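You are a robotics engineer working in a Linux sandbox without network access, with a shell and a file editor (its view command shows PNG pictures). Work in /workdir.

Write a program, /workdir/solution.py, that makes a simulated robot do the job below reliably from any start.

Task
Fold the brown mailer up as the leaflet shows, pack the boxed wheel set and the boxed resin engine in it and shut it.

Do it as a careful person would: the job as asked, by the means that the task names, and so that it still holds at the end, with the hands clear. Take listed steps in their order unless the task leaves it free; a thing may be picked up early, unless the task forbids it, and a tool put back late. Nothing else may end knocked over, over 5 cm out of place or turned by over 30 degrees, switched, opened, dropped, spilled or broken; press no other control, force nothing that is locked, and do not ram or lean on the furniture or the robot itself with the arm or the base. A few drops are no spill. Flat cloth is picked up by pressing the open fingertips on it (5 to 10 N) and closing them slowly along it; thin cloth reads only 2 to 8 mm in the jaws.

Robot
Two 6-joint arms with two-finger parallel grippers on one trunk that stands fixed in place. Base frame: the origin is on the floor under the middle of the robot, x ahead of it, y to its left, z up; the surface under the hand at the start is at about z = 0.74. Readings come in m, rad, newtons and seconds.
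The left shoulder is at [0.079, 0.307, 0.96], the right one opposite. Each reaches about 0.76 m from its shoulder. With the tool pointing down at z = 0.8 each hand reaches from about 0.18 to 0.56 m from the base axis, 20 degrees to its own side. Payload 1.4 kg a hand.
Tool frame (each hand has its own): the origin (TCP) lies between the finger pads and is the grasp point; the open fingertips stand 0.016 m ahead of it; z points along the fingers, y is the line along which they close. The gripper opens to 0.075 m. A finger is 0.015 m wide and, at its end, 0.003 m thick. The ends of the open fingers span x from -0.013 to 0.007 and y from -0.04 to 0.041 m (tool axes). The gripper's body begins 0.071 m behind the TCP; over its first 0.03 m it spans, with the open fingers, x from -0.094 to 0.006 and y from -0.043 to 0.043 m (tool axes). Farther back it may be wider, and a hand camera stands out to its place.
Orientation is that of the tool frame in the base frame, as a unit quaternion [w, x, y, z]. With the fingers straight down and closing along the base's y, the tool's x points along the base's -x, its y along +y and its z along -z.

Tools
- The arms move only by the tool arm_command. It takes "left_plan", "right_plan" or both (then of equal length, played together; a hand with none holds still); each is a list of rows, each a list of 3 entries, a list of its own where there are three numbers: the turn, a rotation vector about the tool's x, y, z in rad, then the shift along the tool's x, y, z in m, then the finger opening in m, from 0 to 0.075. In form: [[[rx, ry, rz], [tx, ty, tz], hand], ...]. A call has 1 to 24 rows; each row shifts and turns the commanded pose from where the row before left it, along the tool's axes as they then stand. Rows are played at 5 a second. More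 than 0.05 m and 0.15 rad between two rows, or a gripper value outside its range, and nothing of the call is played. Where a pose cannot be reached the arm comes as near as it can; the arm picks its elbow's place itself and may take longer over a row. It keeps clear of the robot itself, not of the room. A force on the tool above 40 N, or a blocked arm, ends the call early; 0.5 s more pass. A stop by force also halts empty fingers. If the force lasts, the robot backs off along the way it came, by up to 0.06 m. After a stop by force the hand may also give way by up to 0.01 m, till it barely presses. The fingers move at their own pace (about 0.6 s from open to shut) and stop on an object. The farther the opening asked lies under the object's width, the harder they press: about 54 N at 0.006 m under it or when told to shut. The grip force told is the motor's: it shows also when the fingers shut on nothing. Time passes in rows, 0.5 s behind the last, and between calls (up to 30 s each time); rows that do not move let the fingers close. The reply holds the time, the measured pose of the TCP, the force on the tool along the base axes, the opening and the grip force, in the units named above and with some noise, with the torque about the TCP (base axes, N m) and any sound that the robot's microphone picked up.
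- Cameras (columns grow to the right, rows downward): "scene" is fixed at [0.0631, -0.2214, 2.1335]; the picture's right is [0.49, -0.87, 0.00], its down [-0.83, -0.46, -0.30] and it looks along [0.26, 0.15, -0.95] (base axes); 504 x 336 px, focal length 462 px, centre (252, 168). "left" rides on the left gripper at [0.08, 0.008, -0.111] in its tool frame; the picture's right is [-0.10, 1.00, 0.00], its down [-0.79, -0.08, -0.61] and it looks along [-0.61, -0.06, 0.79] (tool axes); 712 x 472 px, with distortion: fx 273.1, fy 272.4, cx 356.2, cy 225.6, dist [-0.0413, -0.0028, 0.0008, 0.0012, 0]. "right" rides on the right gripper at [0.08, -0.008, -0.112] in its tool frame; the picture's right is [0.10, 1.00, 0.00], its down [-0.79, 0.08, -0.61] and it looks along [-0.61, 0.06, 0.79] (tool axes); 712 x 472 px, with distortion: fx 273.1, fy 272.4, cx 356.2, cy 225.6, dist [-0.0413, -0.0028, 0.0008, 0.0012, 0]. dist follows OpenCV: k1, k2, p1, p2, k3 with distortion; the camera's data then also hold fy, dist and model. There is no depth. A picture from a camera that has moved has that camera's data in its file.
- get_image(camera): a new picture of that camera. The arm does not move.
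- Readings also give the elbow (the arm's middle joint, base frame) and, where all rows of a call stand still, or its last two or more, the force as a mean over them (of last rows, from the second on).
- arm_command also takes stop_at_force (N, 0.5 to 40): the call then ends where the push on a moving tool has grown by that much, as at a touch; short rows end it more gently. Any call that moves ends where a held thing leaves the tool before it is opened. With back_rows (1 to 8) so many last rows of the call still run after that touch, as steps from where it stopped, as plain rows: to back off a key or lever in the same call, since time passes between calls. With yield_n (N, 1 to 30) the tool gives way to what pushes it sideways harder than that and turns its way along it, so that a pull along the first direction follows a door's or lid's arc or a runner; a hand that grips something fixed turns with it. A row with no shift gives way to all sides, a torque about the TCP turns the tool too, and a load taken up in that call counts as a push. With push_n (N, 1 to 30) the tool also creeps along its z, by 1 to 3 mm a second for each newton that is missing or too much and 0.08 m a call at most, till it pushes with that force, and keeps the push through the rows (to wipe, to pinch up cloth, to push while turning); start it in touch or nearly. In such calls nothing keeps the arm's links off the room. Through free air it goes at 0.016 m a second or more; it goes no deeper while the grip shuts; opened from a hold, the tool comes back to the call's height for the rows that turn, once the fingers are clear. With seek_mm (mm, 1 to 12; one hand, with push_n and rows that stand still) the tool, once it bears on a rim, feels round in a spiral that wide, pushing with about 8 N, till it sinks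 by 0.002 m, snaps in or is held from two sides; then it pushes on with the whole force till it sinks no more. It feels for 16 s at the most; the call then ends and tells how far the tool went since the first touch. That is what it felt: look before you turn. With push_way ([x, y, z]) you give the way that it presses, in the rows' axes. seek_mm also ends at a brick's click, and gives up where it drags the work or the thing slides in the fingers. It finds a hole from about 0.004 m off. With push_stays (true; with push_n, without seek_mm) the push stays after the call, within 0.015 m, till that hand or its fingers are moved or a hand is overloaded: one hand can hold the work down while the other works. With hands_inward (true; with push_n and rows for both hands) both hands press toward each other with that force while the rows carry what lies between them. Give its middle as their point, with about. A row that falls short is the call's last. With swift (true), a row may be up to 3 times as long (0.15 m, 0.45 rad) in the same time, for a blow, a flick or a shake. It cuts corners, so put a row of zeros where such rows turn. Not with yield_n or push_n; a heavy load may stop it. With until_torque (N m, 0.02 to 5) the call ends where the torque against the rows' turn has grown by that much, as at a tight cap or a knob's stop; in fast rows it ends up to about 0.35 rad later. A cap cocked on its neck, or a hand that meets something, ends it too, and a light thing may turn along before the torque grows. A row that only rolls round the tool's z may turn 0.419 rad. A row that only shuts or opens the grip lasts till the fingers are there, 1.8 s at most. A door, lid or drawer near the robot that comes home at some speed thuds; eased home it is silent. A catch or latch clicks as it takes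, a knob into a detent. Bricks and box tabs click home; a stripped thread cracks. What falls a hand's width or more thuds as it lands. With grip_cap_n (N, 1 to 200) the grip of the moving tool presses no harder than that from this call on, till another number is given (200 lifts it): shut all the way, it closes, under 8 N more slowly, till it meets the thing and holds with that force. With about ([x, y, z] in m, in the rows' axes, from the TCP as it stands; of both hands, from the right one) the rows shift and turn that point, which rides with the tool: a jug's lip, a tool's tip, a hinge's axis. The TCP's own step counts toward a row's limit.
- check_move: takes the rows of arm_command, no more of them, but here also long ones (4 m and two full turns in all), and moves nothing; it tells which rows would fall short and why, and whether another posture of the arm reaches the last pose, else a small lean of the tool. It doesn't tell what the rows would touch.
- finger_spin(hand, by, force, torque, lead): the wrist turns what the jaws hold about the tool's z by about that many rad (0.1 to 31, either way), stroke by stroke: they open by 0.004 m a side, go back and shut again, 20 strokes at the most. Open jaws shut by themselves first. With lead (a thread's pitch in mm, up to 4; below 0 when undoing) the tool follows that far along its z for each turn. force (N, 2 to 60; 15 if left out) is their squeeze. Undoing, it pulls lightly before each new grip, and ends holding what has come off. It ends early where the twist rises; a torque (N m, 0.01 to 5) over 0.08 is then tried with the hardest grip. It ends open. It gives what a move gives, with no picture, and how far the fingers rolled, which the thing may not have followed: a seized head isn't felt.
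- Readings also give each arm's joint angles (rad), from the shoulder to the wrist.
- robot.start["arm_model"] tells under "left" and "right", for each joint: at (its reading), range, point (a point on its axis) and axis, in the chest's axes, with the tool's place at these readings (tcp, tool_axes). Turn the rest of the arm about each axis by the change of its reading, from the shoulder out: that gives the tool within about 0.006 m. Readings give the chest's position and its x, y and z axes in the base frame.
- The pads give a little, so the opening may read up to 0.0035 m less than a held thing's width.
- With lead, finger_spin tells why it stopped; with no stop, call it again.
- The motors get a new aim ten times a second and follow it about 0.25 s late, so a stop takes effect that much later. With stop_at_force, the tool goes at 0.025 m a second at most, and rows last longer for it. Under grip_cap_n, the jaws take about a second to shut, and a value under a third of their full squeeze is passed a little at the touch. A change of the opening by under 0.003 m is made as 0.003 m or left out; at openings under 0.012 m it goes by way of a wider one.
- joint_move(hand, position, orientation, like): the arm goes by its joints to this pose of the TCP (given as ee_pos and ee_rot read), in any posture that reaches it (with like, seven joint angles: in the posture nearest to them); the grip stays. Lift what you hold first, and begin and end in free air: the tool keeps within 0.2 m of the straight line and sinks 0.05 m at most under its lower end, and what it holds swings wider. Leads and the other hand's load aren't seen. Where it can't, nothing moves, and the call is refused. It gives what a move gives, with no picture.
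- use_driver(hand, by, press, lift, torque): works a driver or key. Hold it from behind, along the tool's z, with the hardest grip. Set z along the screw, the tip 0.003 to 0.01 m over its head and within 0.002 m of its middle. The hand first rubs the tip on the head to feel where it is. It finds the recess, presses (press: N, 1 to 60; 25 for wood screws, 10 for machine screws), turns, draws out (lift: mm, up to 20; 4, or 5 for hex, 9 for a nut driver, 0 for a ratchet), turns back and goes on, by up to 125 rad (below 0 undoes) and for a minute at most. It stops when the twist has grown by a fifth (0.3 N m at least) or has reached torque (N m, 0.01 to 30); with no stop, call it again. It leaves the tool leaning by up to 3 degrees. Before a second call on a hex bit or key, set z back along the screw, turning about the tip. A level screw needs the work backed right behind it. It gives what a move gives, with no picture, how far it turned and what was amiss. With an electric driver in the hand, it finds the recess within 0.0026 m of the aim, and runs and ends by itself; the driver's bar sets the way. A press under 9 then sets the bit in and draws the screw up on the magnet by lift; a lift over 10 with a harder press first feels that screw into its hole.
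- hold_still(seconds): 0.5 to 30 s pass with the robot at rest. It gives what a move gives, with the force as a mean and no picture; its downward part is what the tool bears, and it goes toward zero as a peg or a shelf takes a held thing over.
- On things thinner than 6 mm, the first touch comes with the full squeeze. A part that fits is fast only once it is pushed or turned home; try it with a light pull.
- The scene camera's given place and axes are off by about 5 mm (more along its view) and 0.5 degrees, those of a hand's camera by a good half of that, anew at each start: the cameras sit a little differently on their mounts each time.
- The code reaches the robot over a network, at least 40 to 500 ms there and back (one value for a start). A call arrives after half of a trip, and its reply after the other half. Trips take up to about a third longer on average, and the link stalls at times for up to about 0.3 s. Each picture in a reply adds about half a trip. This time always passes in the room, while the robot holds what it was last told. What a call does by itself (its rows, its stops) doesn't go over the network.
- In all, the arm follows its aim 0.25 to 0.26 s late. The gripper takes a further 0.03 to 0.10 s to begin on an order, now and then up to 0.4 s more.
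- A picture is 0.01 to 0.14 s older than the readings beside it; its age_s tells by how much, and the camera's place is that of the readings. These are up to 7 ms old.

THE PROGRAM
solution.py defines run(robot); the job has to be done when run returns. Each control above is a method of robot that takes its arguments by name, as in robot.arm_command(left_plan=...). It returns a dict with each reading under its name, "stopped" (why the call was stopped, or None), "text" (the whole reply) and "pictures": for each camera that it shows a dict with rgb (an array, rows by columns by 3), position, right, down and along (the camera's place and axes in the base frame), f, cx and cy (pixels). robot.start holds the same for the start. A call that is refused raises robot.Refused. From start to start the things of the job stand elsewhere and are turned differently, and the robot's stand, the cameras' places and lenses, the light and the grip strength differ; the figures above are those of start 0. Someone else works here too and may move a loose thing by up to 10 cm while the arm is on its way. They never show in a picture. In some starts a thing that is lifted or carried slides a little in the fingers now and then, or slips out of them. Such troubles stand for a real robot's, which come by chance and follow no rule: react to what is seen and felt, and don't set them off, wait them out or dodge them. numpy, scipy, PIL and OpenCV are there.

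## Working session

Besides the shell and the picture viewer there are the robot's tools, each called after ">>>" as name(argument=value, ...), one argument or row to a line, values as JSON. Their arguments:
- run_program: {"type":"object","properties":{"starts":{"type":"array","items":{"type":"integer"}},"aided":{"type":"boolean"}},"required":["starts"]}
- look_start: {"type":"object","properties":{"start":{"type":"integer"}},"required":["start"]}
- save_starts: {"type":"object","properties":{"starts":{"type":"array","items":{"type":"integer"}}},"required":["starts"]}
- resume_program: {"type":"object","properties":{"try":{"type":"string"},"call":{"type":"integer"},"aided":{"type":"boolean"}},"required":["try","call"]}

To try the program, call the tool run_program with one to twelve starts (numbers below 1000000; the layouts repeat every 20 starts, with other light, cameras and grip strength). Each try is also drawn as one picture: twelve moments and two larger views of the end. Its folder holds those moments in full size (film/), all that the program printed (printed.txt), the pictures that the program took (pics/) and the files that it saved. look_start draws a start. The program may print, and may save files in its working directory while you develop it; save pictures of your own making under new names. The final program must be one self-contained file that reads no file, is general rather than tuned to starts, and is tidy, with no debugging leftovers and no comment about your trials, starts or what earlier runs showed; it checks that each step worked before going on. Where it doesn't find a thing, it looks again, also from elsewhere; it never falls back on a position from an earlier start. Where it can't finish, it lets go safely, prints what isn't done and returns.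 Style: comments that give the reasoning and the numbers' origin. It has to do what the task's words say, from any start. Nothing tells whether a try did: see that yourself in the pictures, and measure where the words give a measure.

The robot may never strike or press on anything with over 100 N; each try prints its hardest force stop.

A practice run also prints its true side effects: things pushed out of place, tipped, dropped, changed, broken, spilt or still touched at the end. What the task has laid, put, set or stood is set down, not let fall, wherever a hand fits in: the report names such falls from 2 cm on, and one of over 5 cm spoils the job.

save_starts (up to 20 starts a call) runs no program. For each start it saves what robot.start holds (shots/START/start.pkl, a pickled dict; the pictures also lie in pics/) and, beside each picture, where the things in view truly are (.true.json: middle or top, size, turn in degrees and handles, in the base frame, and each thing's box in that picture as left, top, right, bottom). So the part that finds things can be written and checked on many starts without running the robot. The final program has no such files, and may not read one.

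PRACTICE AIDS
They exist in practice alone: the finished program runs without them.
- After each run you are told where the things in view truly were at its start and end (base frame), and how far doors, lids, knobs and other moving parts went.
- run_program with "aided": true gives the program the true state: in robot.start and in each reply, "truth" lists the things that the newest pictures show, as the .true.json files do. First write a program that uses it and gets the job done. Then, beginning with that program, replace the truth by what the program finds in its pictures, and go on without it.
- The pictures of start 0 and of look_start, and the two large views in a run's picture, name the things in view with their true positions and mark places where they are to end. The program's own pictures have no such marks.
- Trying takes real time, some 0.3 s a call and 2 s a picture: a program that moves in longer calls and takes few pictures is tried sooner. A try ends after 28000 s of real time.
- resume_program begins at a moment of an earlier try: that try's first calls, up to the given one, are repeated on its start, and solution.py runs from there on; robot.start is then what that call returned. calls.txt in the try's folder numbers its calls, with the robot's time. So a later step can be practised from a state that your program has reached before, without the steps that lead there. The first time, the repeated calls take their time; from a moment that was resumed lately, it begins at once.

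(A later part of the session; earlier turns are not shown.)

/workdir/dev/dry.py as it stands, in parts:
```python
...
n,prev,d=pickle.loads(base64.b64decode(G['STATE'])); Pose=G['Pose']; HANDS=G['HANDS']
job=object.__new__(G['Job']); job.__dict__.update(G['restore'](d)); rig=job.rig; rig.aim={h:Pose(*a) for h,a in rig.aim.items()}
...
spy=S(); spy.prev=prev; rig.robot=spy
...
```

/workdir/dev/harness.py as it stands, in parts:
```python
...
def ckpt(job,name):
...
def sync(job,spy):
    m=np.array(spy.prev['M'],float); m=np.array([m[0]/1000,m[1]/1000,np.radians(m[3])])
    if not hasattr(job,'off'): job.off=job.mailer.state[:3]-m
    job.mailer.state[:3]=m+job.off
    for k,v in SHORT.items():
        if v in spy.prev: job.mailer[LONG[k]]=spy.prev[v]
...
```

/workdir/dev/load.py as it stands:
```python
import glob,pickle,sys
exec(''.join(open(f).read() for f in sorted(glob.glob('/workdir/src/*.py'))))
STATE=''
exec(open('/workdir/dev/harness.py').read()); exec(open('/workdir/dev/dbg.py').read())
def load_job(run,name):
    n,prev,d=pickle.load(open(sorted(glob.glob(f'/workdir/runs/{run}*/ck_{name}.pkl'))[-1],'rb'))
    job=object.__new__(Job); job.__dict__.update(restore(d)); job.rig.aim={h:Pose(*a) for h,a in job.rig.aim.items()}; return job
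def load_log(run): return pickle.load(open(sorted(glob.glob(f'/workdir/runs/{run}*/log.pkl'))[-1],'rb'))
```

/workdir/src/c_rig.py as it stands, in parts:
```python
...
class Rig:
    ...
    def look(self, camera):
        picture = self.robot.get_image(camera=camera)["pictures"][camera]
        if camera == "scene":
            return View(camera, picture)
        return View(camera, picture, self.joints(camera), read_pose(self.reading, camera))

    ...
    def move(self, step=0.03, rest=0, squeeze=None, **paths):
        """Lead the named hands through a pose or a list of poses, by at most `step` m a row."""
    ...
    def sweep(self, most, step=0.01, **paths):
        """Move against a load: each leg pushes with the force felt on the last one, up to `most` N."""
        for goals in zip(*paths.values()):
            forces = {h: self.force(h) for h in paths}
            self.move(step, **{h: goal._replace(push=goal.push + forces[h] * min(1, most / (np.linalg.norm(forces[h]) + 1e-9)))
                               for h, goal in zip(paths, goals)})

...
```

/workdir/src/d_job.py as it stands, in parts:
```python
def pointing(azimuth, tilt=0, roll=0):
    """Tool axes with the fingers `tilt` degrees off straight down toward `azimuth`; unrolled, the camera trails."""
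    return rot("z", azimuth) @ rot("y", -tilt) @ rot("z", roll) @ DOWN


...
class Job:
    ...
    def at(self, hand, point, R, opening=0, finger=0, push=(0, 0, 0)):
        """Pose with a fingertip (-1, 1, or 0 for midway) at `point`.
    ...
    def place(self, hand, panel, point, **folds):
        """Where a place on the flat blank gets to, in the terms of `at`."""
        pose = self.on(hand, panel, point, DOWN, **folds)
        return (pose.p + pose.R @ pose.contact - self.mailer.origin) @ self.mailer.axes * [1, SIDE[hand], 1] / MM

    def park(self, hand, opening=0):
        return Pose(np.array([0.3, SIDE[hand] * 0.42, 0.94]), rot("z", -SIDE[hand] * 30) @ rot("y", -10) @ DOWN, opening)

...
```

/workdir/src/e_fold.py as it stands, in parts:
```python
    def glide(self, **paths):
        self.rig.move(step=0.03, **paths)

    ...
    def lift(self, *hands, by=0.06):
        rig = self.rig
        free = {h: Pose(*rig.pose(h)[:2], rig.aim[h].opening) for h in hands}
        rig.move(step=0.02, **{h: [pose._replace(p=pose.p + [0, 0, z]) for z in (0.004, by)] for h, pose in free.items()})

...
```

```bash
cd /workdir; cat dev/harness.py dev/mk.py dev/dry.py dev/log.sh; cat dev/x_pack.py dev/x_wings.py
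```

```text
# ---- development harness
import pickle, base64, time, traceback
np.set_printoptions(precision=1,suppress=True,linewidth=220)
SHORT={'front wall':'F','back wall':'B','lid':'L','tuck flap':'T'}
LONG={'front wall':'front','back wall':'back','lid':'lid','tuck flap':'flap'}
for _h in HANDS:
    for _a,_b,_c in(('front ear','fe','front ear'),('back ear','be','back ear'),('outer wall','o','outer'),('wall top','t','top'),('inner wall','i','inner'),('lid wing','w','wing')):
        SHORT[_h+' '+_a]=_h[0]+_b; LONG[_h+' '+_a]=_h+' '+_c
class Spy:
    def __init__(s,robot,n=0):
        s._r=robot; s.start=robot.start; s.Refused=robot.Refused; s.n=n; s.log=[]; s.truth=robot.start.get('truth'); s.rig=None; s.job=None; s.verbose=False; s.prev={}
    def true_mailer(s):
        return s.prev
    def changes(s):
        out=[]
        for t in s.truth or []:
            n=t['name']
            if n=='brown mailer': k,v='M',(round(t['centre'][0]*1000),round(t['centre'][1]*1000),round(t['centre'][2]*1000-741),round(t['yaw']+90),t['tilt'])
            elif n.startswith('boxed'): k,v=n[6:11],(round(t['centre'][0]*1000),round(t['centre'][1]*1000),round(t['centre'][2]*1000-749),round(t['yaw']),t['tilt'])
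            elif 'now' in t and n[13:] in SHORT: k,v=SHORT[n[13:]],round(t['now'])
            else: continue
            if s.prev.get(k,0)!=v: out.append(f'{k}={v}'.replace(' ',''))
            s.prev[k]=v
        T={t['name'][13:]:t for t in s.truth or []}
        for k,wall,sg in(('B','back',1),('F','front',-1)):
            ears=[T[n] for n in T if n.endswith(wall+' ear')]
            if wall+' wall' not in T and ears and 'M' in s.prev:
                M=s.prev['M']; t=ears[0]; c=rot('z',M[3]).T@(np.array(t['centre'])*1000-[M[0],M[1],741+M[2]])
                if len(ears)>1: c2=rot('z',M[3]).T@(np.array(ears[1]['centre'])*1000-[M[0],M[1],741+M[2]])
                a=lambda c,t:np.degrees(np.arctan2(c[2],sg*c[0]-56.5)-np.arctan2(25*np.sin(np.radians(t['now'])),30))
                v=round(a(c,t) if len(ears)<2 else (a(c,t)+a(c2,ears[1]))/2)
                if abs(v-s.prev.get(k,0))>4: out.append(f'{k}~{v}'); s.prev[k]=v
        return ' '.join(out)
    def __getattr__(s,name):
        def call(**kw):
            r=getattr(s._r,name)(**kw); s.n+=1; s.truth=r.get('truth')
            ex={k:v for k,v in r.items() if not k.startswith(('left_','right_','chest','text','time','truth','pictures','taken','stops so','stopped in')) and 'joints allow' not in k and v}
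            ch=s.changes(); msg=''
            e=dict(n=s.n,name=name,r={k:v for k,v in r.items() if k!='pictures'},true=dict(s.prev))
            if name=='get_image':
                e.update(cam=kw['camera'],pic=r['pictures'][kw['camera']],reading={k:v for k,v in s.rig.reading.items() if k!='pictures'},x=s.rig.calibration.x.copy()); msg='pic '+kw['camera']
                if getattr(s.job,'mailer',None) is not None: e['state']=s.job.mailer.state.copy()
            elif 'left_ee_pos' in r and s.rig:
                s.rig.reading=r; m=getattr(s.job,'mailer',None)
                for h in HANDS:
                    if h+'_plan' in kw and m is not None:
                        p,R,g,*_=s.rig.pose(h); f=lambda v:','.join('%.0f'%x for x in v); mir=np.array([1,SIDE[h],1])
                        tips=[m.axes.T@(p+R@[0.004,k*SIDE[h]*g/2,0.016]-m.origin)*1000*mir for k in((-1,1) if g>0.006 else (0,))]
                        msg+=' %s %s F%s%s'%(h[0].upper(),'|'.join(map(f,tips)),','.join('%.1f'%x for x in m.axes.T@s.rig.force(h)*mir),' g%.0f/%.0f'%(g*1000,r[h+'_grasp_force']) if g>0.0005 else '')
                msg=msg.replace(', ',',')
                e['poses']={h:tuple(s.rig.pose(h)) for h in HANDS}; e['cmd']=dict(s.rig.command); e['aim']={h:tuple(a) for h,a in s.rig.aim.items()}
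                if m is not None: e['state']=m.state.copy()
            s.log.append(e)
            if s.verbose or ex: LOG(s.n,msg,ch,ex or '')
            return r
        return call
_lines=[]
def LOG(*a): _lines.append(' '.join(str(x) for x in a))
def ckpt(job,name):
    spy=job.rig.robot; job.rig.robot=None
    def st(o):
        if isinstance(o,(Rig,Calibration,Arm,Mailer)): return ('__obj__',type(o).__name__,st(o.__dict__))
        if isinstance(o,Pose): return tuple(o)
        if isinstance(o,dict): return {k:st(v) for k,v in o.items() if k!='pictures'}
        return o
    pickle.dump((spy.n,spy.prev,st(job.__dict__)),open(f'ck_{name}.pkl','wb')); job.rig.robot=spy
    LOG('CKPT',name,spy.n)
def restore(o):
    if isinstance(o,tuple) and len(o)==3 and isinstance(o[0],str) and o[0]=='__obj__':
        x=object.__new__(globals()[o[1]]); x.__dict__.update(restore(o[2]))
        if o[1]=='Rig': x.__dict__.setdefault('slack',{h:np.zeros(6) for h in HANDS})
        return x
    if isinstance(o,dict): return {k:restore(v) for k,v in o.items()}
    return o
def run(robot):
    if STATE:
        n,prev,d=pickle.loads(base64.b64decode(STATE)); spy=Spy(robot,n); spy.prev=prev
        job=object.__new__(Job); job.__dict__.update(restore(d)); job.rig.robot=spy; job.rig.aim={h:Pose(*a) for h,a in job.rig.aim.items()}
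    else:
        spy=Spy(robot); job=Job(spy)
    spy.rig=job.rig; spy.job=job
    try: experiment(job,spy)
    except Exception as x: LOG([(f.name,f.line[:60]) for f in traceback.extract_tb(x.__traceback__)[1:]],repr(x)); print('EXC')
    ckpt(job,'end')
    pickle.dump(spy.log,open('log.pkl','wb')); open('log.txt','w').write('\n'.join(_lines)+'\n')
def thing(spy,name):
    t=[t for t in spy.truth if t['name']==name]; return t[0] if t else None
def sync(job,spy):
    m=np.array(spy.prev['M'],float); m=np.array([m[0]/1000,m[1]/1000,np.radians(m[3])])
    if not hasattr(job,'off'): job.off=job.mailer.state[:3]-m
    job.mailer.state[:3]=m+job.off
    for k,v in SHORT.items():
        if v in spy.prev: job.mailer[LONG[k]]=spy.prev[v]
if not hasattr(Job,'track'): Job.track=lambda job:sync(job,job.rig.robot)
# mk.py x1 [RUN CKPT [CALL]]: CALL moves the checkpoint's arm state to that call of the same run
import sys,glob,base64,pickle
import numpy as np
src=''.join(open(f).read() for f in sorted(glob.glob('/workdir/src/*.py')))
st=''
if len(sys.argv)>2:
    d=sorted(glob.glob(f'/workdir/runs/{sys.argv[2]}{"" if "_" in sys.argv[2] else "_*"}'))[-1]; b=open(f'{d}/ck_{sys.argv[3]}.pkl','rb').read()
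    if len(sys.argv)>4:
        _,_,J=pickle.loads(b); n=int(sys.argv[4]); L=pickle.load(open(d+'/log.pkl','rb')); e=[e for e in L if e['n']<=n and 'cmd' in e][-1]; R=J['rig'][2]
        R['reading']=e['r']; R['command']=e['cmd']; R['aim']=e.get('aim') or {h:(*e['poses'][h][:2],0 if e['r'][h+'_grasp_force']>3 else e['poses'][h][2]) for h in e['poses']}
        if 'state' in e: J['mailer'][2]['state']=e['state']
        b=pickle.dumps((n,e['true'],J))
    st=base64.b64encode(b).decode(); print(d,pickle.loads(b)[0])
out=src+'\n'+open('/workdir/dev/harness.py').read()+f'\nSTATE={st!r}\n'+open('/workdir/dev/'+sys.argv[1]+'.py').read()
compile(out,'solution.py','exec'); open('/workdir/solution.py','w').write(out)
# kinematic dry run of solution.py: reach, body and arm-arm margins
import sys
D={}; exec(open('/workdir/dev/design.py').read(),D)
G={}; exec(open('/workdir/solution.py').read(),G); np=G['np']; import pickle,base64,os,traceback
n,prev,d=pickle.loads(base64.b64decode(G['STATE'])); Pose=G['Pose']; HANDS=G['HANDS']
job=object.__new__(G['Job']); job.__dict__.update(G['restore'](d)); rig=job.rig; rig.aim={h:Pose(*a) for h,a in rig.aim.items()}
class S:
    verbose=False; log=[]
    def __getattr__(s,k): return lambda **kw:{}
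spy=S(); spy.prev=prev; rig.robot=spy
for a in sys.argv[1:]:
    k,v=a.split('='); 
    if k=='x': job.mailer.state[0]=float(v)
    else: prev[k]=float(v)
G['sync'](job,spy)
for a in sys.argv[1:]:
    if a[:2]=='x=': job.mailer.state[0]=float(a[2:])
G['ckpt']=lambda *a:None; G['sync']=lambda *a,**k:None; rig.look=lambda c:None
Q={h:rig.joints(h) for h in HANDS}; cur={h:Pose(*rig.command[h],rig.aim[h].opening) for h in HANDS}; T=[0]; LAST=[0]
def where(): return ' < '.join([SRC[f.lineno-1].strip()[:50] for f in traceback.extract_stack() if f.name not in('<module>','where','play','move','glide','plan','go')][::-1][:2])
SRC=open('/workdir/solution.py').read().split('\n')
def play(poses,squeeze=None,*a,**k):
    bd=gap=99; jm=(99,)
    for i in range(max(map(len,poses.values()))):
        T[0]+=0.2
        for h in poses: cur[h]=poses[h][i]; Q[h]=rig.arms[h].inverse(cur[h].p,cur[h].R,Q[h])[0]
        for h in poses: l=rig.arms[h].limits; m=np.degrees(np.minimum(Q[h]-l[:,0],l[:,1]-Q[h])); jm=min(jm,(round(m.min()),h[0]+str(m.argmin()+1)))
        if i%2 and i<len(poses[h])-1: continue
        C={h:D['cloud'](h,cur[h],Q[h]) for h in HANDS}
        for h in poses: c,r=C[h]; bd=min(bd,(np.hypot(np.maximum(c[:,0]-150,0),np.maximum(c[:,2]-880,0))-r).min())
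        (a,ra),(b,rb)=C.values(); gap=min(gap,(np.linalg.norm(a[:,None]-b,axis=2)-ra[:,None]-rb).min())
    T[0]+=0.8
    for h in poses:
        r=rig.reading; rig.command[h]=cur[h][:2]; r[h+'_ee_pos']=cur[h].p; r[h+'_ee_rot']=np.roll(G['Rotation'].from_matrix(cur[h].R).as_quat(),1); r[h+'_joint angles']=np.insert(Q[h],2,0); r[h+'_grip_width']=cur[h].opening+(0.008 if squeeze==9 else 0); r[h+'_grasp_force']=10
    hits=[h[0]+':%s:%.0f(%s@%.0f)'%(k,*v) for h in HANDS for k,v in D['clear'](rig.aim[h]._replace(opening=max(rig.aim[h].opening,0.003)),job.mailer,lim=5).items() if v[2]>42 or k=='table' and v[0]<-3.5]
    if hits and hits!=LAST[0]: print('near',*hits,where()[-50:])
    LAST[0]=hits
    if bd<20 or gap<15 or jm[0]<8: print('body %.0f gap %.0f'%(bd,gap),jm,where())
rig.play=play; rig.pose=lambda h:Pose(*rig.aim[h][:2],rig.reading[h+'_grip_width'])
plan0=rig.plan
def plan(paths,step):
    r=plan0(paths,step)
    if r and step>=0.015:
        for h in r:
            worst={}
            for i,P in enumerate(r[h][2:]):
                q=rig.arms[h].inverse(P.p,P.R,Q[h])[0]; sh,tw=rig.calibration.error(h,q)
                for k,v in D['clear'](P._replace(p=P.p+sh,R=tw@P.R),job.mailer,lim=6).items(): worst[k]=min(worst.get(k,(99,)),(*v,i+2))
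            if worst: print('PATH',h,*['%s:%.0f(%s@%.0f row%d'%(k,*v)+'/%d)'%len(r[h]) for k,v in worst.items()],where()[:110])
    if r is None:
        print('UNREACHABLE',[['j%d:%.0f'%(x[2]+1,x[1]) for x in [D['reach'](h,P) for P in paths[h]]] for h in paths],where())
        for h in paths: Q[h]=D['reach'](h,paths[h][-1])[0]
        return {h:[Pose(*rig.arms[h].forward(Q[h])[:2],paths[h][-1].opening)] for h in paths}
    return r
rig.plan=plan
G['experiment'](job,spy); print('dry ok, %.0f s'%T[0])
cd /workdir; date +%T; d=$(ls -dt runs/* | head -1); cat $d/log.txt
ITEMS={'left':(0.571,0.189,50,48),'right':(0.573,-0.282,-49,45)}
def experiment(job,spy):
    rig=job.rig; at=job.at; spy.verbose=True
    sync(job,spy)
    del ITEMS['left']
    for h,(x,y,yaw,w) in ITEMS.items():
        R=pointing(yaw,22); tip=np.array([4,0,16])*MM
        P=lambda z,o:Pose(np.array([x,y,TABLE])+rot('z',yaw)@[-10*MM,0,z*MM]-R@tip,R,o*MM,np.zeros(3),tip)
        job.glide(**{h:[P(120,75),P(35,75)],OTHER[h]:job.park(OTHER[h])}); rig.look(h)
        rig.move(step=0.008,rest=1,**{h:P(4,75)})
        rig.move(step=0.02,rest=7,squeeze=12,**{h:P(4,0)})
        Q=lambda z,o:at(h,(-8,31,z),pointing(0,22),o)
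        job.glide(**{h:[P(40,0),at(h,(20,270,95),pointing(0,22)),at(h,(-25,200,95),pointing(0,22)),at(h,(-25,31,95),pointing(0,22)),Q(75,0)]}); rig.look(h)
        rig.move(step=0.01,**{h:Q(12,0)}); rig.move(step=0.004,rest=1,**{h:Q(3,0)})
        rig.move(step=0.03,rest=3,**{h:Q(3,w+11)})
        rig.move(step=0.015,**{h:Q(110,w+11)})
    job.glide(**{k:job.park(k) for k in HANDS}); sync(job,spy); ckpt(job,'packed')
    for h in HANDS:
        o=OTHER[h]
        H=lambda z,w,f=0:at(o,(-58,59,z),pointing(-90,42),w,0,(0,0,-f))
        job.glide(**{o:[H(130,25),H(80,25)],h:job.park(h)}); rig.move(step=0.01,squeeze=200,rest=2,**{o:[H(48,25),H(48,0)]}); rig.move(step=0.01,**{o:H(48,0,9)})
        g=('wing',(185,121),edgewise(-135,-1))
        sync(job,spy); job.take(h,*g,40); job.bend(h,*g,[dict(wing=113,lid=-3)],down=0,rest=12); rig.look('scene')
        job.bend(h,*g,[dict(wing=65)],down=0); job.leave(h,0.045,0.03)
        job.glide(**{h:job.park(h)})
        if h=='right': break
        rig.move(step=0.015,**{o:[H(48,0),H(48,25),H(130,25)]}); job.glide(**{o:job.park(o)})
    sync(job,spy); ckpt(job,'wings')
    g=('flap',(262,30),edgewise(-140,-1))
    job.take(h,*g,40); job.bend(h,*g,[dict(lid=-15,flap=50),dict(lid=-30,flap=112)],down=0,rest=12); rig.look('scene')
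    job.bend(h,*g,[dict(lid=-15,flap=60)],down=0); job.leave(h,0.045,0.03); job.glide(**{h:job.park(h)})
    rig.move(step=0.015,**{o:[H(48,0),H(48,25),H(130,25)]}); job.glide(**{o:job.park(o)}); rig.look('scene')
def experiment(job,spy):
    rig=job.rig; at=job.at; spy.verbose=True
    sync(job,spy); h,o='right','left'
    H=lambda z,w,f=0:at(o,(-58,59,z),pointing(-90,42),w,0,(0,0,-f))
    rig.move(step=0.015,**{o:[H(48,0),H(48,18),H(82,18)]}); job.glide(**{o:[at(o,(-58,170,100),pointing(-90,42),25),job.park(o)]}); sync(job,spy)
    def S(x,z,op,tilt=15,y=5): R=pointing(0,tilt,-90); return at(h,(x,y,z),R,op,-np.sign(R[0,1]))
    job.glide(**{h:[S(40,220,70,28,200),S(42,220,70,28)]})
    for p,L,T in(((42,198,70,25),-5,54),((20,188,70,20),8,56),((1,170,70),15,70),((-1,150,64),15,105),((6,133,56),15,125),((19,131,22),15,150)):
        job.mailer['lid']=L; job.mailer['flap']=T; rig.move(step=0.007,rest=12 if T==150 else 0,**{h:S(*p)})
    rig.look(h); job.mailer['flap']=85; job.mailer['lid']=5
    rig.move(step=0.01,**{h:[S(6,135,60),S(-8,165,70),S(-8,200,70,25)]}); job.glide(**{h:[S(-8,200,70,25,220)]})
    for h in HANDS[::-1]:
        o=OTHER[h]
        H=lambda z,w,f=0:at(o,(-57,50,z+3),pointing(-90,54),w,0,(0,0,-f))
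        if 1:
            sync(job,spy)
            job.glide(**{o:[at(o,(-58,170,100),pointing(-90,42),25),H(85,25)],h:job.park(h)}); rig.move(step=0.01,squeeze=200,rest=2,**{o:[H(48,25),H(48,0)]}); rig.move(step=0.01,**{o:H(48,0,9)})
        sync(job,spy); L=job.mailer['lid']
        def W(d,y,opening): R=rot('y',-L)@pointing(-90,71); return at(h,job.place(h,'lid',(163,y,d),lid=L),R,opening,-np.sign(R[0,1]))
        job.glide(**{h:[W(50,190,60),W(34,125,60)]})
        for w,p in((90,(36,83,58)),(120,(33,64,54)),(135,(27,56,44)),(163,(9,55,11))):
            job.mailer[h+' wing']=w; rig.move(step=0.007,rest=12 if w>150 else 0,**{h:W(*p)})
        job.mailer[h+' wing']=90
        rig.move(step=0.01,**{h:[W(27,56,44),W(36,83,58)]}); job.glide(**{h:[W(36,170,58),job.park(h)]})
        rig.move(step=0.015,**{o:[H(48,0),H(48,25),H(82,25)]}); job.glide(**{o:[at(o,(-58,170,100),pointing(-90,42),25),job.park(o)]})
    sync(job,spy); ckpt(job,'wings'); rig.look('scene')
    def N(L,T=None,off=(0,0,0),f=0,extra=0):
        b=job.place(h,'lid',(191,0,-1.4),lid=L)
        d=b-job.place(h,'flap',(268,0,-1.4),lid=L,flap=T); tilt=np.degrees(np.arctan2(d[2],d[0])); w=np.linalg.norm(d)
        R=pointing(0,max(tilt,6),-90)
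        return at(h,b+off,R,min(75,w+extra),np.sign(R[0,1]),(0,0,-f))
    D=lambda L,up=0,f=0,r=15:at(h,job.place(h,'flap',(229+r,0,-1.4),lid=L)+[0,0,up],pointing(0,30),20,0,(0,0,-f))
    L=job.mailer['lid']
    job.glide(**{h:[D(L,50),D(L,10)]})
    for L,f,r in((L,0,18),(25,2,14),(42,2,6),(52,2,2)): job.mailer['lid']=L; rig.move(step=0.007,rest=1,**{h:D(L,0,f,r)})
    rig.move(rest=8,**{h:D(52,0,2,2)}); job.mailer['lid']=30; job.glide(**{h:D(30,40)}); rig.look(h); sync(job,spy); ckpt(job,'low')
    L=job.mailer['lid']; T=job.mailer['flap']
    job.glide(**{h:[N(L,T,(0,0,55),extra=20),N(L,T,(0,0,12),extra=20)]}); rig.move(step=0.005,rest=1,**{h:[N(L,T,extra=20),N(42,T,f=1,extra=14),N(50,T,f=2,extra=8)]}); rig.look(h)
    for L,T in ((50,95),(50,105),(50,118),(58,118),(64,118),(71,112)):
        job.mailer['lid']=L; job.mailer['flap']=T
        rig.move(step=0.006,rest=1,**{h:N(L,T,f=2)})
        if L in(58,71): rig.look(h)
```

```bash
cd /workdir; ls runs | tail -5; cat runs/086*/printed.txt | cut -c1-230 | tail -40
```

```text
082_start16
083_start16
084_start16
085_start16
086_start16
```

```bash
cd /workdir; cat runs/086*/log.txt | cut -c1-200; cat dev/design.py | head -95
```

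```text
379  L 19,2,212|86,1,242 F0.9,-0.9,0.7 g73/0  
380  L 20,-1,181|83,-1,205 F0.7,-0.0,-0.6 g67/0 T=86 
381  L 13,-1,169|70,-1,186 F0.4,-0.3,-1.4 g60/0 T=96 L=3 
382  L 11,-2,160|54,-1,170 F0.3,-0.1,-2.0 g45/0 T=106 L=5 
383  L 6,-3,151|43,-3,159 F0.2,-0.2,-2.1 g37/0 T=116 L=8 B=91 
384  L -4,-3,145|32,-3,153 F-0.5,0.1,-3.0 g37/1 M=(397,-10,1,0,0) T=117 L=13 
385  L -11,-3,136|25,-3,145 F-1.3,0.0,-3.8 g37/1 M=(397,-10,0,0,0) resin=(403,-43,3,3,0) T=121 L=18 
386 pic left  
387  L -18,-4,123|21,-4,134 F-1.4,-0.1,-4.9 g41/1 T=124 L=24 
388  L -26,-4,110|12,-3,125 F-0.6,0.0,-4.5 g41/2 T=126 L=33 
389  L -32,-4,99|4,-4,118 F-0.5,-0.1,-4.1 g41/2 T=125 L=42 
390 pic left  
391  L -35,-3,88|-2,-3,111 F0.0,-0.1,-4.0 g41/2 L=49 
392  L -40,-3,75|-6,-3,102 F0.2,0.1,-3.4 g43/2 T=121 L=57 
393 pic left  
CKPT tucked 393
394  L -46,-4,70|-3,-3,106 F-0.7,0.1,-3.6 g56/4 M=(396,-10,0,0,0) resin=(402,-43,3,3,0) T=114 L=52 
395  L -49,-3,85|6,-3,112 F-1.4,-0.6,-6.9 g62/9 T=105 L=43 
396  L -49,-4,81|6,-4,109 F-0.8,-0.6,-9.5 g62/9 M=(396,-10,1,0,0) T=107 L=44 
397  L -49,-4,76|6,-4,104 F0.2,-0.9,-12.7 g62/11 T=109 L=47 
398  L -58,-6,54|-1,-6,78 F-0.9,-0.5,-13.5 g62/0 M=(392,-11,0,0,0) resin=(399,-43,3,4,0) T=110 L=71 F=88 
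399  L -59,-6,53|-2,-6,77 F-0.8,-0.4,-16.1 g62/0 T=109 L=72 F=87 
400  L -56,-3,112|2,-4,136 F-0.8,-0.4,0.8 g62/0 M=(396,-10,0,0,0) resin=(403,-43,3,3,0) T=93 L=40 F=89 
401 pic left  
402  L -103,433,182 F0.1,-0.3,0.7 M=(396,-4,0,0,0) resin=(403,-37,3,4,0) 
403   
404 pic scene  
CKPT end 404
exec(open('/workdir/dev/load.py').read())
from scipy.spatial import ConvexHull
np.set_printoptions(precision=1)
job=load_job('011','cal'); rig=job.rig; arms=rig.arms; rig.calibration.x[:]=0; at=job.at
KEY={v:LONG[k] for k,v in SHORT.items()}
def box(x=0.36,y=0,yaw=0,**ang):
    m=Mailer(x,y,np.radians(yaw))
    for k,v in ang.items():
        for kk in ([k] if k in KEY else ['l'+k,'r'+k]): m[KEY[kk]]=v
    job.mailer=m; return m
def _cyl(x,r,z0,z1): return [(x+r*np.cos(a),r*np.sin(a),z) for a in np.arange(8)*np.pi/4 for z in(z0,z1)]
def _blk(x0,x1,y0,y1,z): return [(x,y,z) for x in(x0,x1) for y in(y0,y1)]
PIECES=[]
for s in(-1,1):
    PIECES+=[('f%+d'%s,s,_blk(-4,7,0,3*s,16)+_blk(-45,7,0,16*s,-30)),('u%+d'%s,s,_blk(-45,7,0,16*s,-30)+_blk(-88,7,0,23*s,-58)+_blk(-88,7,0,23*s,-71))]
PIECES+=[('palm',0,_blk(-94,6,-43,43,-71)+_blk(-94,6,-43,43,-98)),('cyl',0,_cyl(-44,32,-98,-215)),('cam',0,_blk(70,105,-22,22,-102)+_blk(70,105,-22,22,-138)),('rod',0,_blk(-15,80,-12,12,-118)+_blk(-15,80,-12,12,-130))]
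HULLS=[ConvexHull(np.array(p[2],float)) for p in PIECES]
def _edgepts(h):
    E={tuple(sorted((a,b))) for s in h.simplices for a in s for b in s if a!=b}
    return np.vstack([np.linspace(h.points[a],h.points[b],7) for a,b in E])
HP=[np.unique(_edgepts(h).round(2),axis=0) for h in HULLS]
def _grid(i):
    o=np.array(PANELS[NAMES[i]][3]); pts=[np.linspace(a,b,int(np.linalg.norm(a-b)/2)+2) for a,b in zip(o,np.roll(o,-1,0))]
    return np.c_[np.vstack(pts),np.zeros(sum(map(len,pts)))]
GRID=[_grid(i) for i in range(len(NAMES))]
SH={v:k for k,v in KEY.items()}; SH['bottom']='bot'
def clear(P,m=None,lim=8):
    m=m or job.mailer; Rs,ts=m.frames(); out={}
    for (name,s,_),h,hp in zip(PIECES,HULLS,HP):
        o=P.p*1000+P.R@[0,s*P.opening*500,0]; W=hp@P.R.T+o
        out['table']=min(out.get('table',(99,)),(W[:,2].min()-740,name,16-hp[W[:,2].argmin(),2]))
        for i,n in enumerate(NAMES):
            L=(GRID[i]@Rs[i].T+ts[i]*1000-o)@P.R; d=(L@h.equations[:,:3].T+h.equations[:,3]).max(1)-1.4; k=d.argmin(); best=(d[k],name,16-L[k,2])
            A=(W-ts[i]*1000)@Rs[i]; e=np.maximum((A@BOUNDS[i][:,:3].T+BOUNDS[i][:,3]*1000).max(1),np.abs(A[:,2])-1.4); k=e.argmin()
            out[SH[n]]=min(out.get(SH[n],(99,)),best,(e[k],name,16-hp[k,2]))
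    return {k:v for k,v in out.items() if v[0]<lim}
Q0={h:np.array([0,0.2,1.6,1.3,1.57,0]) for h in HANDS}
def reach(h,P,q=None):
    best=None
    for q0 in([q] if q is not None else [])+[Q0[h]]:
        q1,miss=arms[h].inverse(P.p,P.R,q0); q1,miss=arms[h].inverse(P.p,P.R,q1)
        if best is None or miss<best[1]-1e-4: best=(q1,miss)
        if miss<1e-3: break
    q1,miss=best; lim=arms[h].limits; mg=np.degrees(np.minimum(q1-lim[:,0],lim[:,1]-q1))
    return q1,(mg.min() if miss<1e-3 else -miss*1000),mg.argmin()
def cloud(h,P,q):
    pts=[(hp[::3]+[0,s*P.opening*500,0])@P.R.T+P.p*1000 for (_,s,_),hp in zip(PIECES,HP)]
    p,R,PP,A=arms[h].forward(q); w=p+R@[-0.044,0,-0.167]; j4=PP[3]+A[3]*((w-PP[3])@A[3]); el=PP[2]+A[2]*((w-PP[2])@A[2])
    S=np.array([w+A[4]*0.06,j4]+[j4+(el-j4)*s for s in(.25,.5)])*1000; pts=np.vstack(pts)
    return np.vstack([pts,S]),np.r_[np.zeros(len(pts)),42,45,35,35]
def report(tag='',lim=8,**poses):
    s=str(tag); C={}
    for h,P in poses.items():
        q,mg,j=reach(h,P); C[h]=c,r=cloud(h,P,q)
        bd=(np.hypot(np.maximum(c[:,0]-150,0),np.maximum(c[:,2]-880,0))-r).min()
        s+=' |%s j%d:%.0f'%(h[0].upper(),j+1,mg)+(' body%.0f'%bd if bd<25 else '')+' '+' '.join('%s:%.0f(%s@%.0f)'%(k,*v) for k,v in clear(P,lim=lim).items())
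    if len(C)==2:
        (a,ra),(b,rb)=C.values(); s+=' |gap %.0f hg %d'%((np.linalg.norm(a[:,None]-b,axis=2)-ra[:,None]-rb).min(),hgap(*poses.values()))
    print(s)
def render(poses,m=None,az=-60,el=30,size=400,scale=1.0):
    m=m or job.mailer; Rs,ts=m.frames(); Rv=rot('z',az)@rot('y',el); pts=[];col=[]
    light=unit(np.array([-.3,.4,1]))
    for i,n in enumerate(NAMES):
        o=np.array(PANELS[n][3]); g=np.stack(np.meshgrid(np.arange(o[:,0].min(),o[:,0].max(),.6/scale),np.arange(o[:,1].min(),o[:,1].max(),.6/scale),[0]),-1).reshape(-1,3)
        e=(g@BOUNDS[i][:,:3].T+BOUNDS[i][:,3]*1000).max(1); g=g[e<0]; e=e[e<0]
        pts.append(g@Rs[i].T+ts[i]*1000); col.append(np.outer(np.where(e>-1,.3,.65+.35*abs(Rs[i][:,2]@light)),[235,180,120]))
    for P in poses:
        for (name,s,_),h in zip(PIECES,HULLS):
            for tri,eq in zip(h.simplices,h.equations):
                T=(h.points[tri]+[0,s*P.opening*500,0])@P.R.T+P.p*1000; n=int(max(np.linalg.norm(T-np.roll(T,1,0),axis=1))*1.5*scale)+2
                u,v=np.meshgrid(np.linspace(0,1,n),np.linspace(0,1,n)); k=u+v<=1
                pts.append(T[0]+np.outer(u[k],T[1]-T[0])+np.outer(v[k],T[2]-T[0])); col.append(np.tile(np.array([90,110,200] if name=='cam' else [130,130,135])*(.8+.4*(P.R@eq[:3])@light),(k.sum(),1)))
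    c=(np.vstack(pts)-m.origin*1000-[0,0,70])@Rv; col=np.vstack(col); k=np.argsort(-c[:,0]); c=c[k]; col=col[k]
    u=(size/2-c[:,1]*scale).astype(int); v=(size/2-c[:,2]*scale).astype(int); k=(u>=0)&(u<size)&(v>=0)&(v<size)
    im=np.full((size,size,3),245,np.uint8); im[v[k],u[k]]=np.clip(col[k],0,255); return im
def toward(dx,dy,roll_az):
    """tool pointing (dx,dy,-1); camera side toward azimuth roll_az"""
    z=unit(np.array([np.tan(np.radians(dx)),np.tan(np.radians(dy)),-1.])); return turn(unit(np.cross([0,0,-1],z))*np.arccos(-z[2]))@rot('z',roll_az+180)@DOWN
def hgap(P,Q):
    best=99
    for A,B in((P,Q),(Q,P)):
        W=np.vstack([(hp+[0,s*A.opening*500,0])@A.R.T+A.p*1000 for (_,s,_),hp in zip(PIECES,HP)])
        for (n,s,_),h in zip(PIECES,HULLS):
            L=(W-B.p*1000)@B.R-[0,s*B.opening*500,0]; best=min(best,(L@h.equations[:,:3].T+h.equations[:,3]).max(1).min())
    return round(best)
def led(h,P):
    q=reach(h,P)[0]; return Pose(*arms[h].forward(arms[h].lead(q,P.p+P.R@P.contact,P.push))[:2],P.opening)
def gap(**poses):
    C=[cloud(h,P,reach(h,P)[0]) for h,P in poses.items()]; (a,ra),(b,rb)=C
    return round(min((np.linalg.norm(a[:,None]-b,axis=2)-ra[:,None]-rb).min(),hgap(*poses.values())))
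```

```bash
cd /workdir; cat > dev/x1.py <<'EOF'
def experiment(job,spy):
    rig=job.rig; at=job.at; spy.verbose=True
    sync(job,spy); h='left'
    def N(L,T,tilt,extra=0,up=0,y=0):
        job.mailer['lid']=L; job.mailer['flap']=T
        a=job.place(h,'flap',(265,y,-1.4)); c,b=(job.place(h,'lid',(x,y,-1.4))-a for x in(229,119))
        R=pointing(0,tilt,-90); u=R[:,1]*np.sign(R[0,1])
        p=c+(b-c)*(c@R[:,2])/((c-b)@R[:,2])
        return at(h,a+[0,0,up],R,min(75,max(p@u,c@u)+extra),-np.sign(R[0,1]))
    job.glide(**{h:[N(0,83,25,30,35,y=200),N(0,83,25,30,35)]})
    rig.move(step=0.006,**{h:[N(*a) for a in((0,85,22,25),(6,100,16,20),(10,113,12,8),(12,113,12))]})
    for a in((20,113,12),(30,113,12),(40,113,12),(48,113,17),(55,113,23),(61,113,28),(66,112,30),(69,111,28)):
        rig.sweep(6,0.006,**{h:[N(*a)]})
    rig.look(h)
    ckpt(job,'tucked')
    def M(L,tilt,op,f=0,up=0): job.mailer['lid']=L; job.mailer['flap']=92; R=pointing(0,tilt,-90); return at(h,job.place(h,'lid',(198,0,-1.4))+[0,0,up],R,op,np.sign(R[0,1]),(0,0,-f))
    for a in((72,12,48),(76,10,62),(83,10,62),(90,10,62)): rig.sweep(8,0.006,**{h:[M(*a)]})
    rig.move(step=0.005,rest=10,**{h:M(90,10,62,16)}); rig.look(h)
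    for hold in (0,2,4):
        if hold: rig.move(step=0.005,rest=3,**{h:M(90,10,62,20)})
        for _ in range(hold): spy.hold_still(seconds=30)
        rig.move(step=0.005,rest=5,**{h:M(90,10,62,0,8)}); rig.look(h)
        if spy.prev['L']>87: break
    job.lift(h,by=0.1); rig.look(h); job.glide(**{h:job.park(h)}); spy.hold_still(seconds=20); rig.look('scene')
EOF
python3 dev/mk.py x1 085 wings && python3 dev/dry.py
```

```text
/workdir/runs/085_start16 378
body 99 gap 99 (6, 'l4') job.glide(**{h:[N(0,83,25,30,35,y=200),N(0,83,25,3
body 99 gap 99 (6, 'l4') rig.move(step=0.006,**{h:[N(*a) for a in((0,85,22,
dry ok, 48 s
```

>>> resume_program(
  try="085_start16",
  call=378,
  aided=true,
)

```text
start 16: the program ran to its end; ended at 979 s after 24 calls; force stops 0; side effects: none; picture: runs/087_start16/film.png
truly, at the start (base frame, m): brown mailer middle [0.39, -0.045, 0.741], turned -90.0 degrees; boxed wheel set middle [0.571, 0.189, 0.749], turned -130.0 degrees; brown mailer inside top [0.394, -0.045, 0.743], turned -90.0 degrees; boxed resin engine middle [0.573, -0.282, 0.749], turned -49.0 degrees; brown mailer right inner wall middle [0.39, -0.239, 0.741], turned to 0.0 degrees (shut 90.0, open 0.0); brown mailer right wall top middle [0.39, -0.205, 0.741], turned to 0.0 degrees (shut 90.0, open 0.0); brown mailer right front ear middle [0.303, -0.16, 0.741], turned to -0.0 degrees (shut 90.0, open 0.0); brown mailer left inner wall middle [0.389, 0.149, 0.741], turned to 0.0 degrees (shut 90.0, open 0.0); folded blue t-shirt middle [0.56, 0.653, 0.771], turned -89.0 degrees; brown mailer right outer wall middle [0.39, -0.17, 0.741], turned to -0.0 degrees (shut 90.0, open 0.0); folded blue t-shirt middle [0.563, 0.657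, 0.75], turned -91.0 degrees; brown mailer left wall top middle [0.389, 0.115, 0.741], turned to 0.0 degrees (shut 90.0, open 0.0)
truly, at the end (base frame, m): boxed wheel set middle [0.571, 0.189, 0.749], turned -130.0 degrees; brown mailer right wall top middle [0.389, -0.099, 0.804], turned to 92.1 degrees (shut 90.0, open 0.0); brown mailer right outer wall middle [0.389, -0.102, 0.773], turned to 89.6 degrees (shut 90.0, open 0.0); brown mailer left wall top middle [0.388, 0.082, 0.804], turned to 92.8 degrees (shut 90.0, open 0.0); brown mailer right inner wall middle [0.389, -0.095, 0.773], turned to 87.2 degrees (shut 90.0, open 0.0); brown mailer left front ear middle [0.356, 0.081, 0.772], turned to 89.5 degrees (shut 90.0, open 0.0); brown mailer left outer wall middle [0.388, 0.085, 0.773], turned to 89.6 degrees (shut 90.0, open 0.0); folded blue t-shirt middle [0.56, 0.653, 0.771], turned -89.0 degrees; brown mailer left inner wall middle [0.388, 0.078, 0.773], turned to 86.6 degrees (shut 90.0, open 0.0); brown mailer left lid wing middle [0.389, 0.073, 0.779], turned to 91.8 degrees (shut 90.0, open 0.0); folded blue t-shirt middle [0.563, 0.657, 0.75], turned -91.0 degrees; brown mailer lid middle [0.389, -0.008, 0.802], turned to 91.2 degrees (shut 90.0, open 0.0); brown mailer front wall middle [0.332, -0.009, 0.773], turned to 89.2 degrees (shut 90.0, open 0.0); brown mailer tuck flap middle [0.335, -0.009, 0.772], turned to 88.4 degrees (shut 90.0, open 0.0)
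truly, parts that move: brown mailer right inner wall turns from 90 (shut) to 0 (open) degrees: 0 at the start, 0 to 87.2 on the way, 87.2 at the end; brown mailer right wall top turns from 90 (shut) to 0 (open) degrees: 0 at the start, 0 to 92.1 on the way, 92.1 at the end; brown mailer right front ear turns from 90 (shut) to 0 (open) degrees: -0 at the start, -0 to -0 on the way, -0 at the end; brown mailer left inner wall turns from 90 (shut) to 0 (open) degrees: 0 at the start, 0 to 86.6 on the way, 86.6 at the end; brown mailer right outer wall turns from 90 (shut) to 0 (open) degrees: -0 at the start, -0 to 89.6 on the way, 89.6 at the end; brown mailer left wall top turns from 90 (shut) to 0 (open) degrees: 0 at the start, 0 to 92.8 on the way, 92.8 at the end; brown mailer right lid wing turns from 90 (shut) to 0 (open) degrees: 90 at the start, 89.9 to 90 on the way, 89.9 at the end; brown mailer left lid wing turns from 90 (shut) to 0 (open) degrees: 91.9 at the start, 91.8 to 91.9 on the way, 91.8 at the end
```

```bash
cd /workdir; sh dev/log.sh | cut -c1-170
```

```text
23:14:07
379  L 21,1,211|86,0,240 F0.5,-0.7,1.0 g71/0  
380  L 10,-3,160|44,-3,168 F0.3,-0.2,-2.3 g35/0 T=107 L=7 B=91 
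381  L -0,-4,147|34,-4,156 F-0.7,0.1,-2.9 g35/0 T=117 L=12 
382  L -12,-4,139|22,-4,147 F-1.3,0.0,-4.9 g35/1 M=(396,-10,0,0,0) resin=(403,-43,3,3,0) T=118 L=19 
383  L -30,-3,118|8,-3,126 F-1.3,0.1,-5.2 g39/2 resin=(402,-43,3,3,0) T=119 L=35 
384  L -45,-3,98|-7,-3,108 F-0.6,0.4,-3.5 g39/2 M=(395,-10,0,0,0) T=112 L=53 
385  L -46,-2,88|-9,-2,102 F0.0,0.5,-2.4 g40/2 T=114 L=58 
386  L -45,-1,79|-10,-1,98 F0.1,0.5,-1.7 g40/1 M=(397,-9,0,0,0) resin=(403,-42,3,3,0) T=115 L=62 
387  L -47,-1,74|-9,-1,96 F0.9,0.3,-2.4 g43/1 M=(398,-9,0,0,0) resin=(404,-42,3,3,0) T=111 L=64 
388  L -46,-0,73|-5,-0,96 F0.9,0.3,-4.2 g46/1 M=(400,-9,0,0,0) resin=(406,-42,3,3,0) T=109 L=63 
389 pic left  
CKPT tucked 389
390  L -54,-1,76|-8,-1,87 F-1.3,0.0,-1.8 g46/0 resin=(405,-42,3,3,0) T=104 L=70 
391  L -79,-1,73|-18,-1,83 F-1.0,-0.1,-1.3 g62/0 M=(390,-8,0,1,0) resin=(396,-41,3,4,0) T=103 L=72 
392  L -81,-1,65|-20,-1,75 F-0.5,-0.4,-1.6 g62/0 M=(389,-8,0,1,0) resin=(395,-41,3,4,0) T=99 L=79 
393  L -82,-1,57|-21,-2,67 F0.1,-0.5,-2.4 g62/0 T=94 L=86 F=89 
394  L -85,-1,50|-23,-1,60 F-0.6,-0.0,-14.1 g63/2 M=(388,-8,0,1,0) T=88 L=91 
395 pic left  
396  L -83,-1,61|-21,-1,71 F-0.1,-0.1,0.8 g62/0  
397 pic left  
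398  L -81,-3,157|-19,-2,168 F-0.2,0.1,1.2 g62/0  
399 pic left  
400  L -104,432,182 F0.0,-0.1,0.6  
401   
402 pic scene  
CKPT end 402
```

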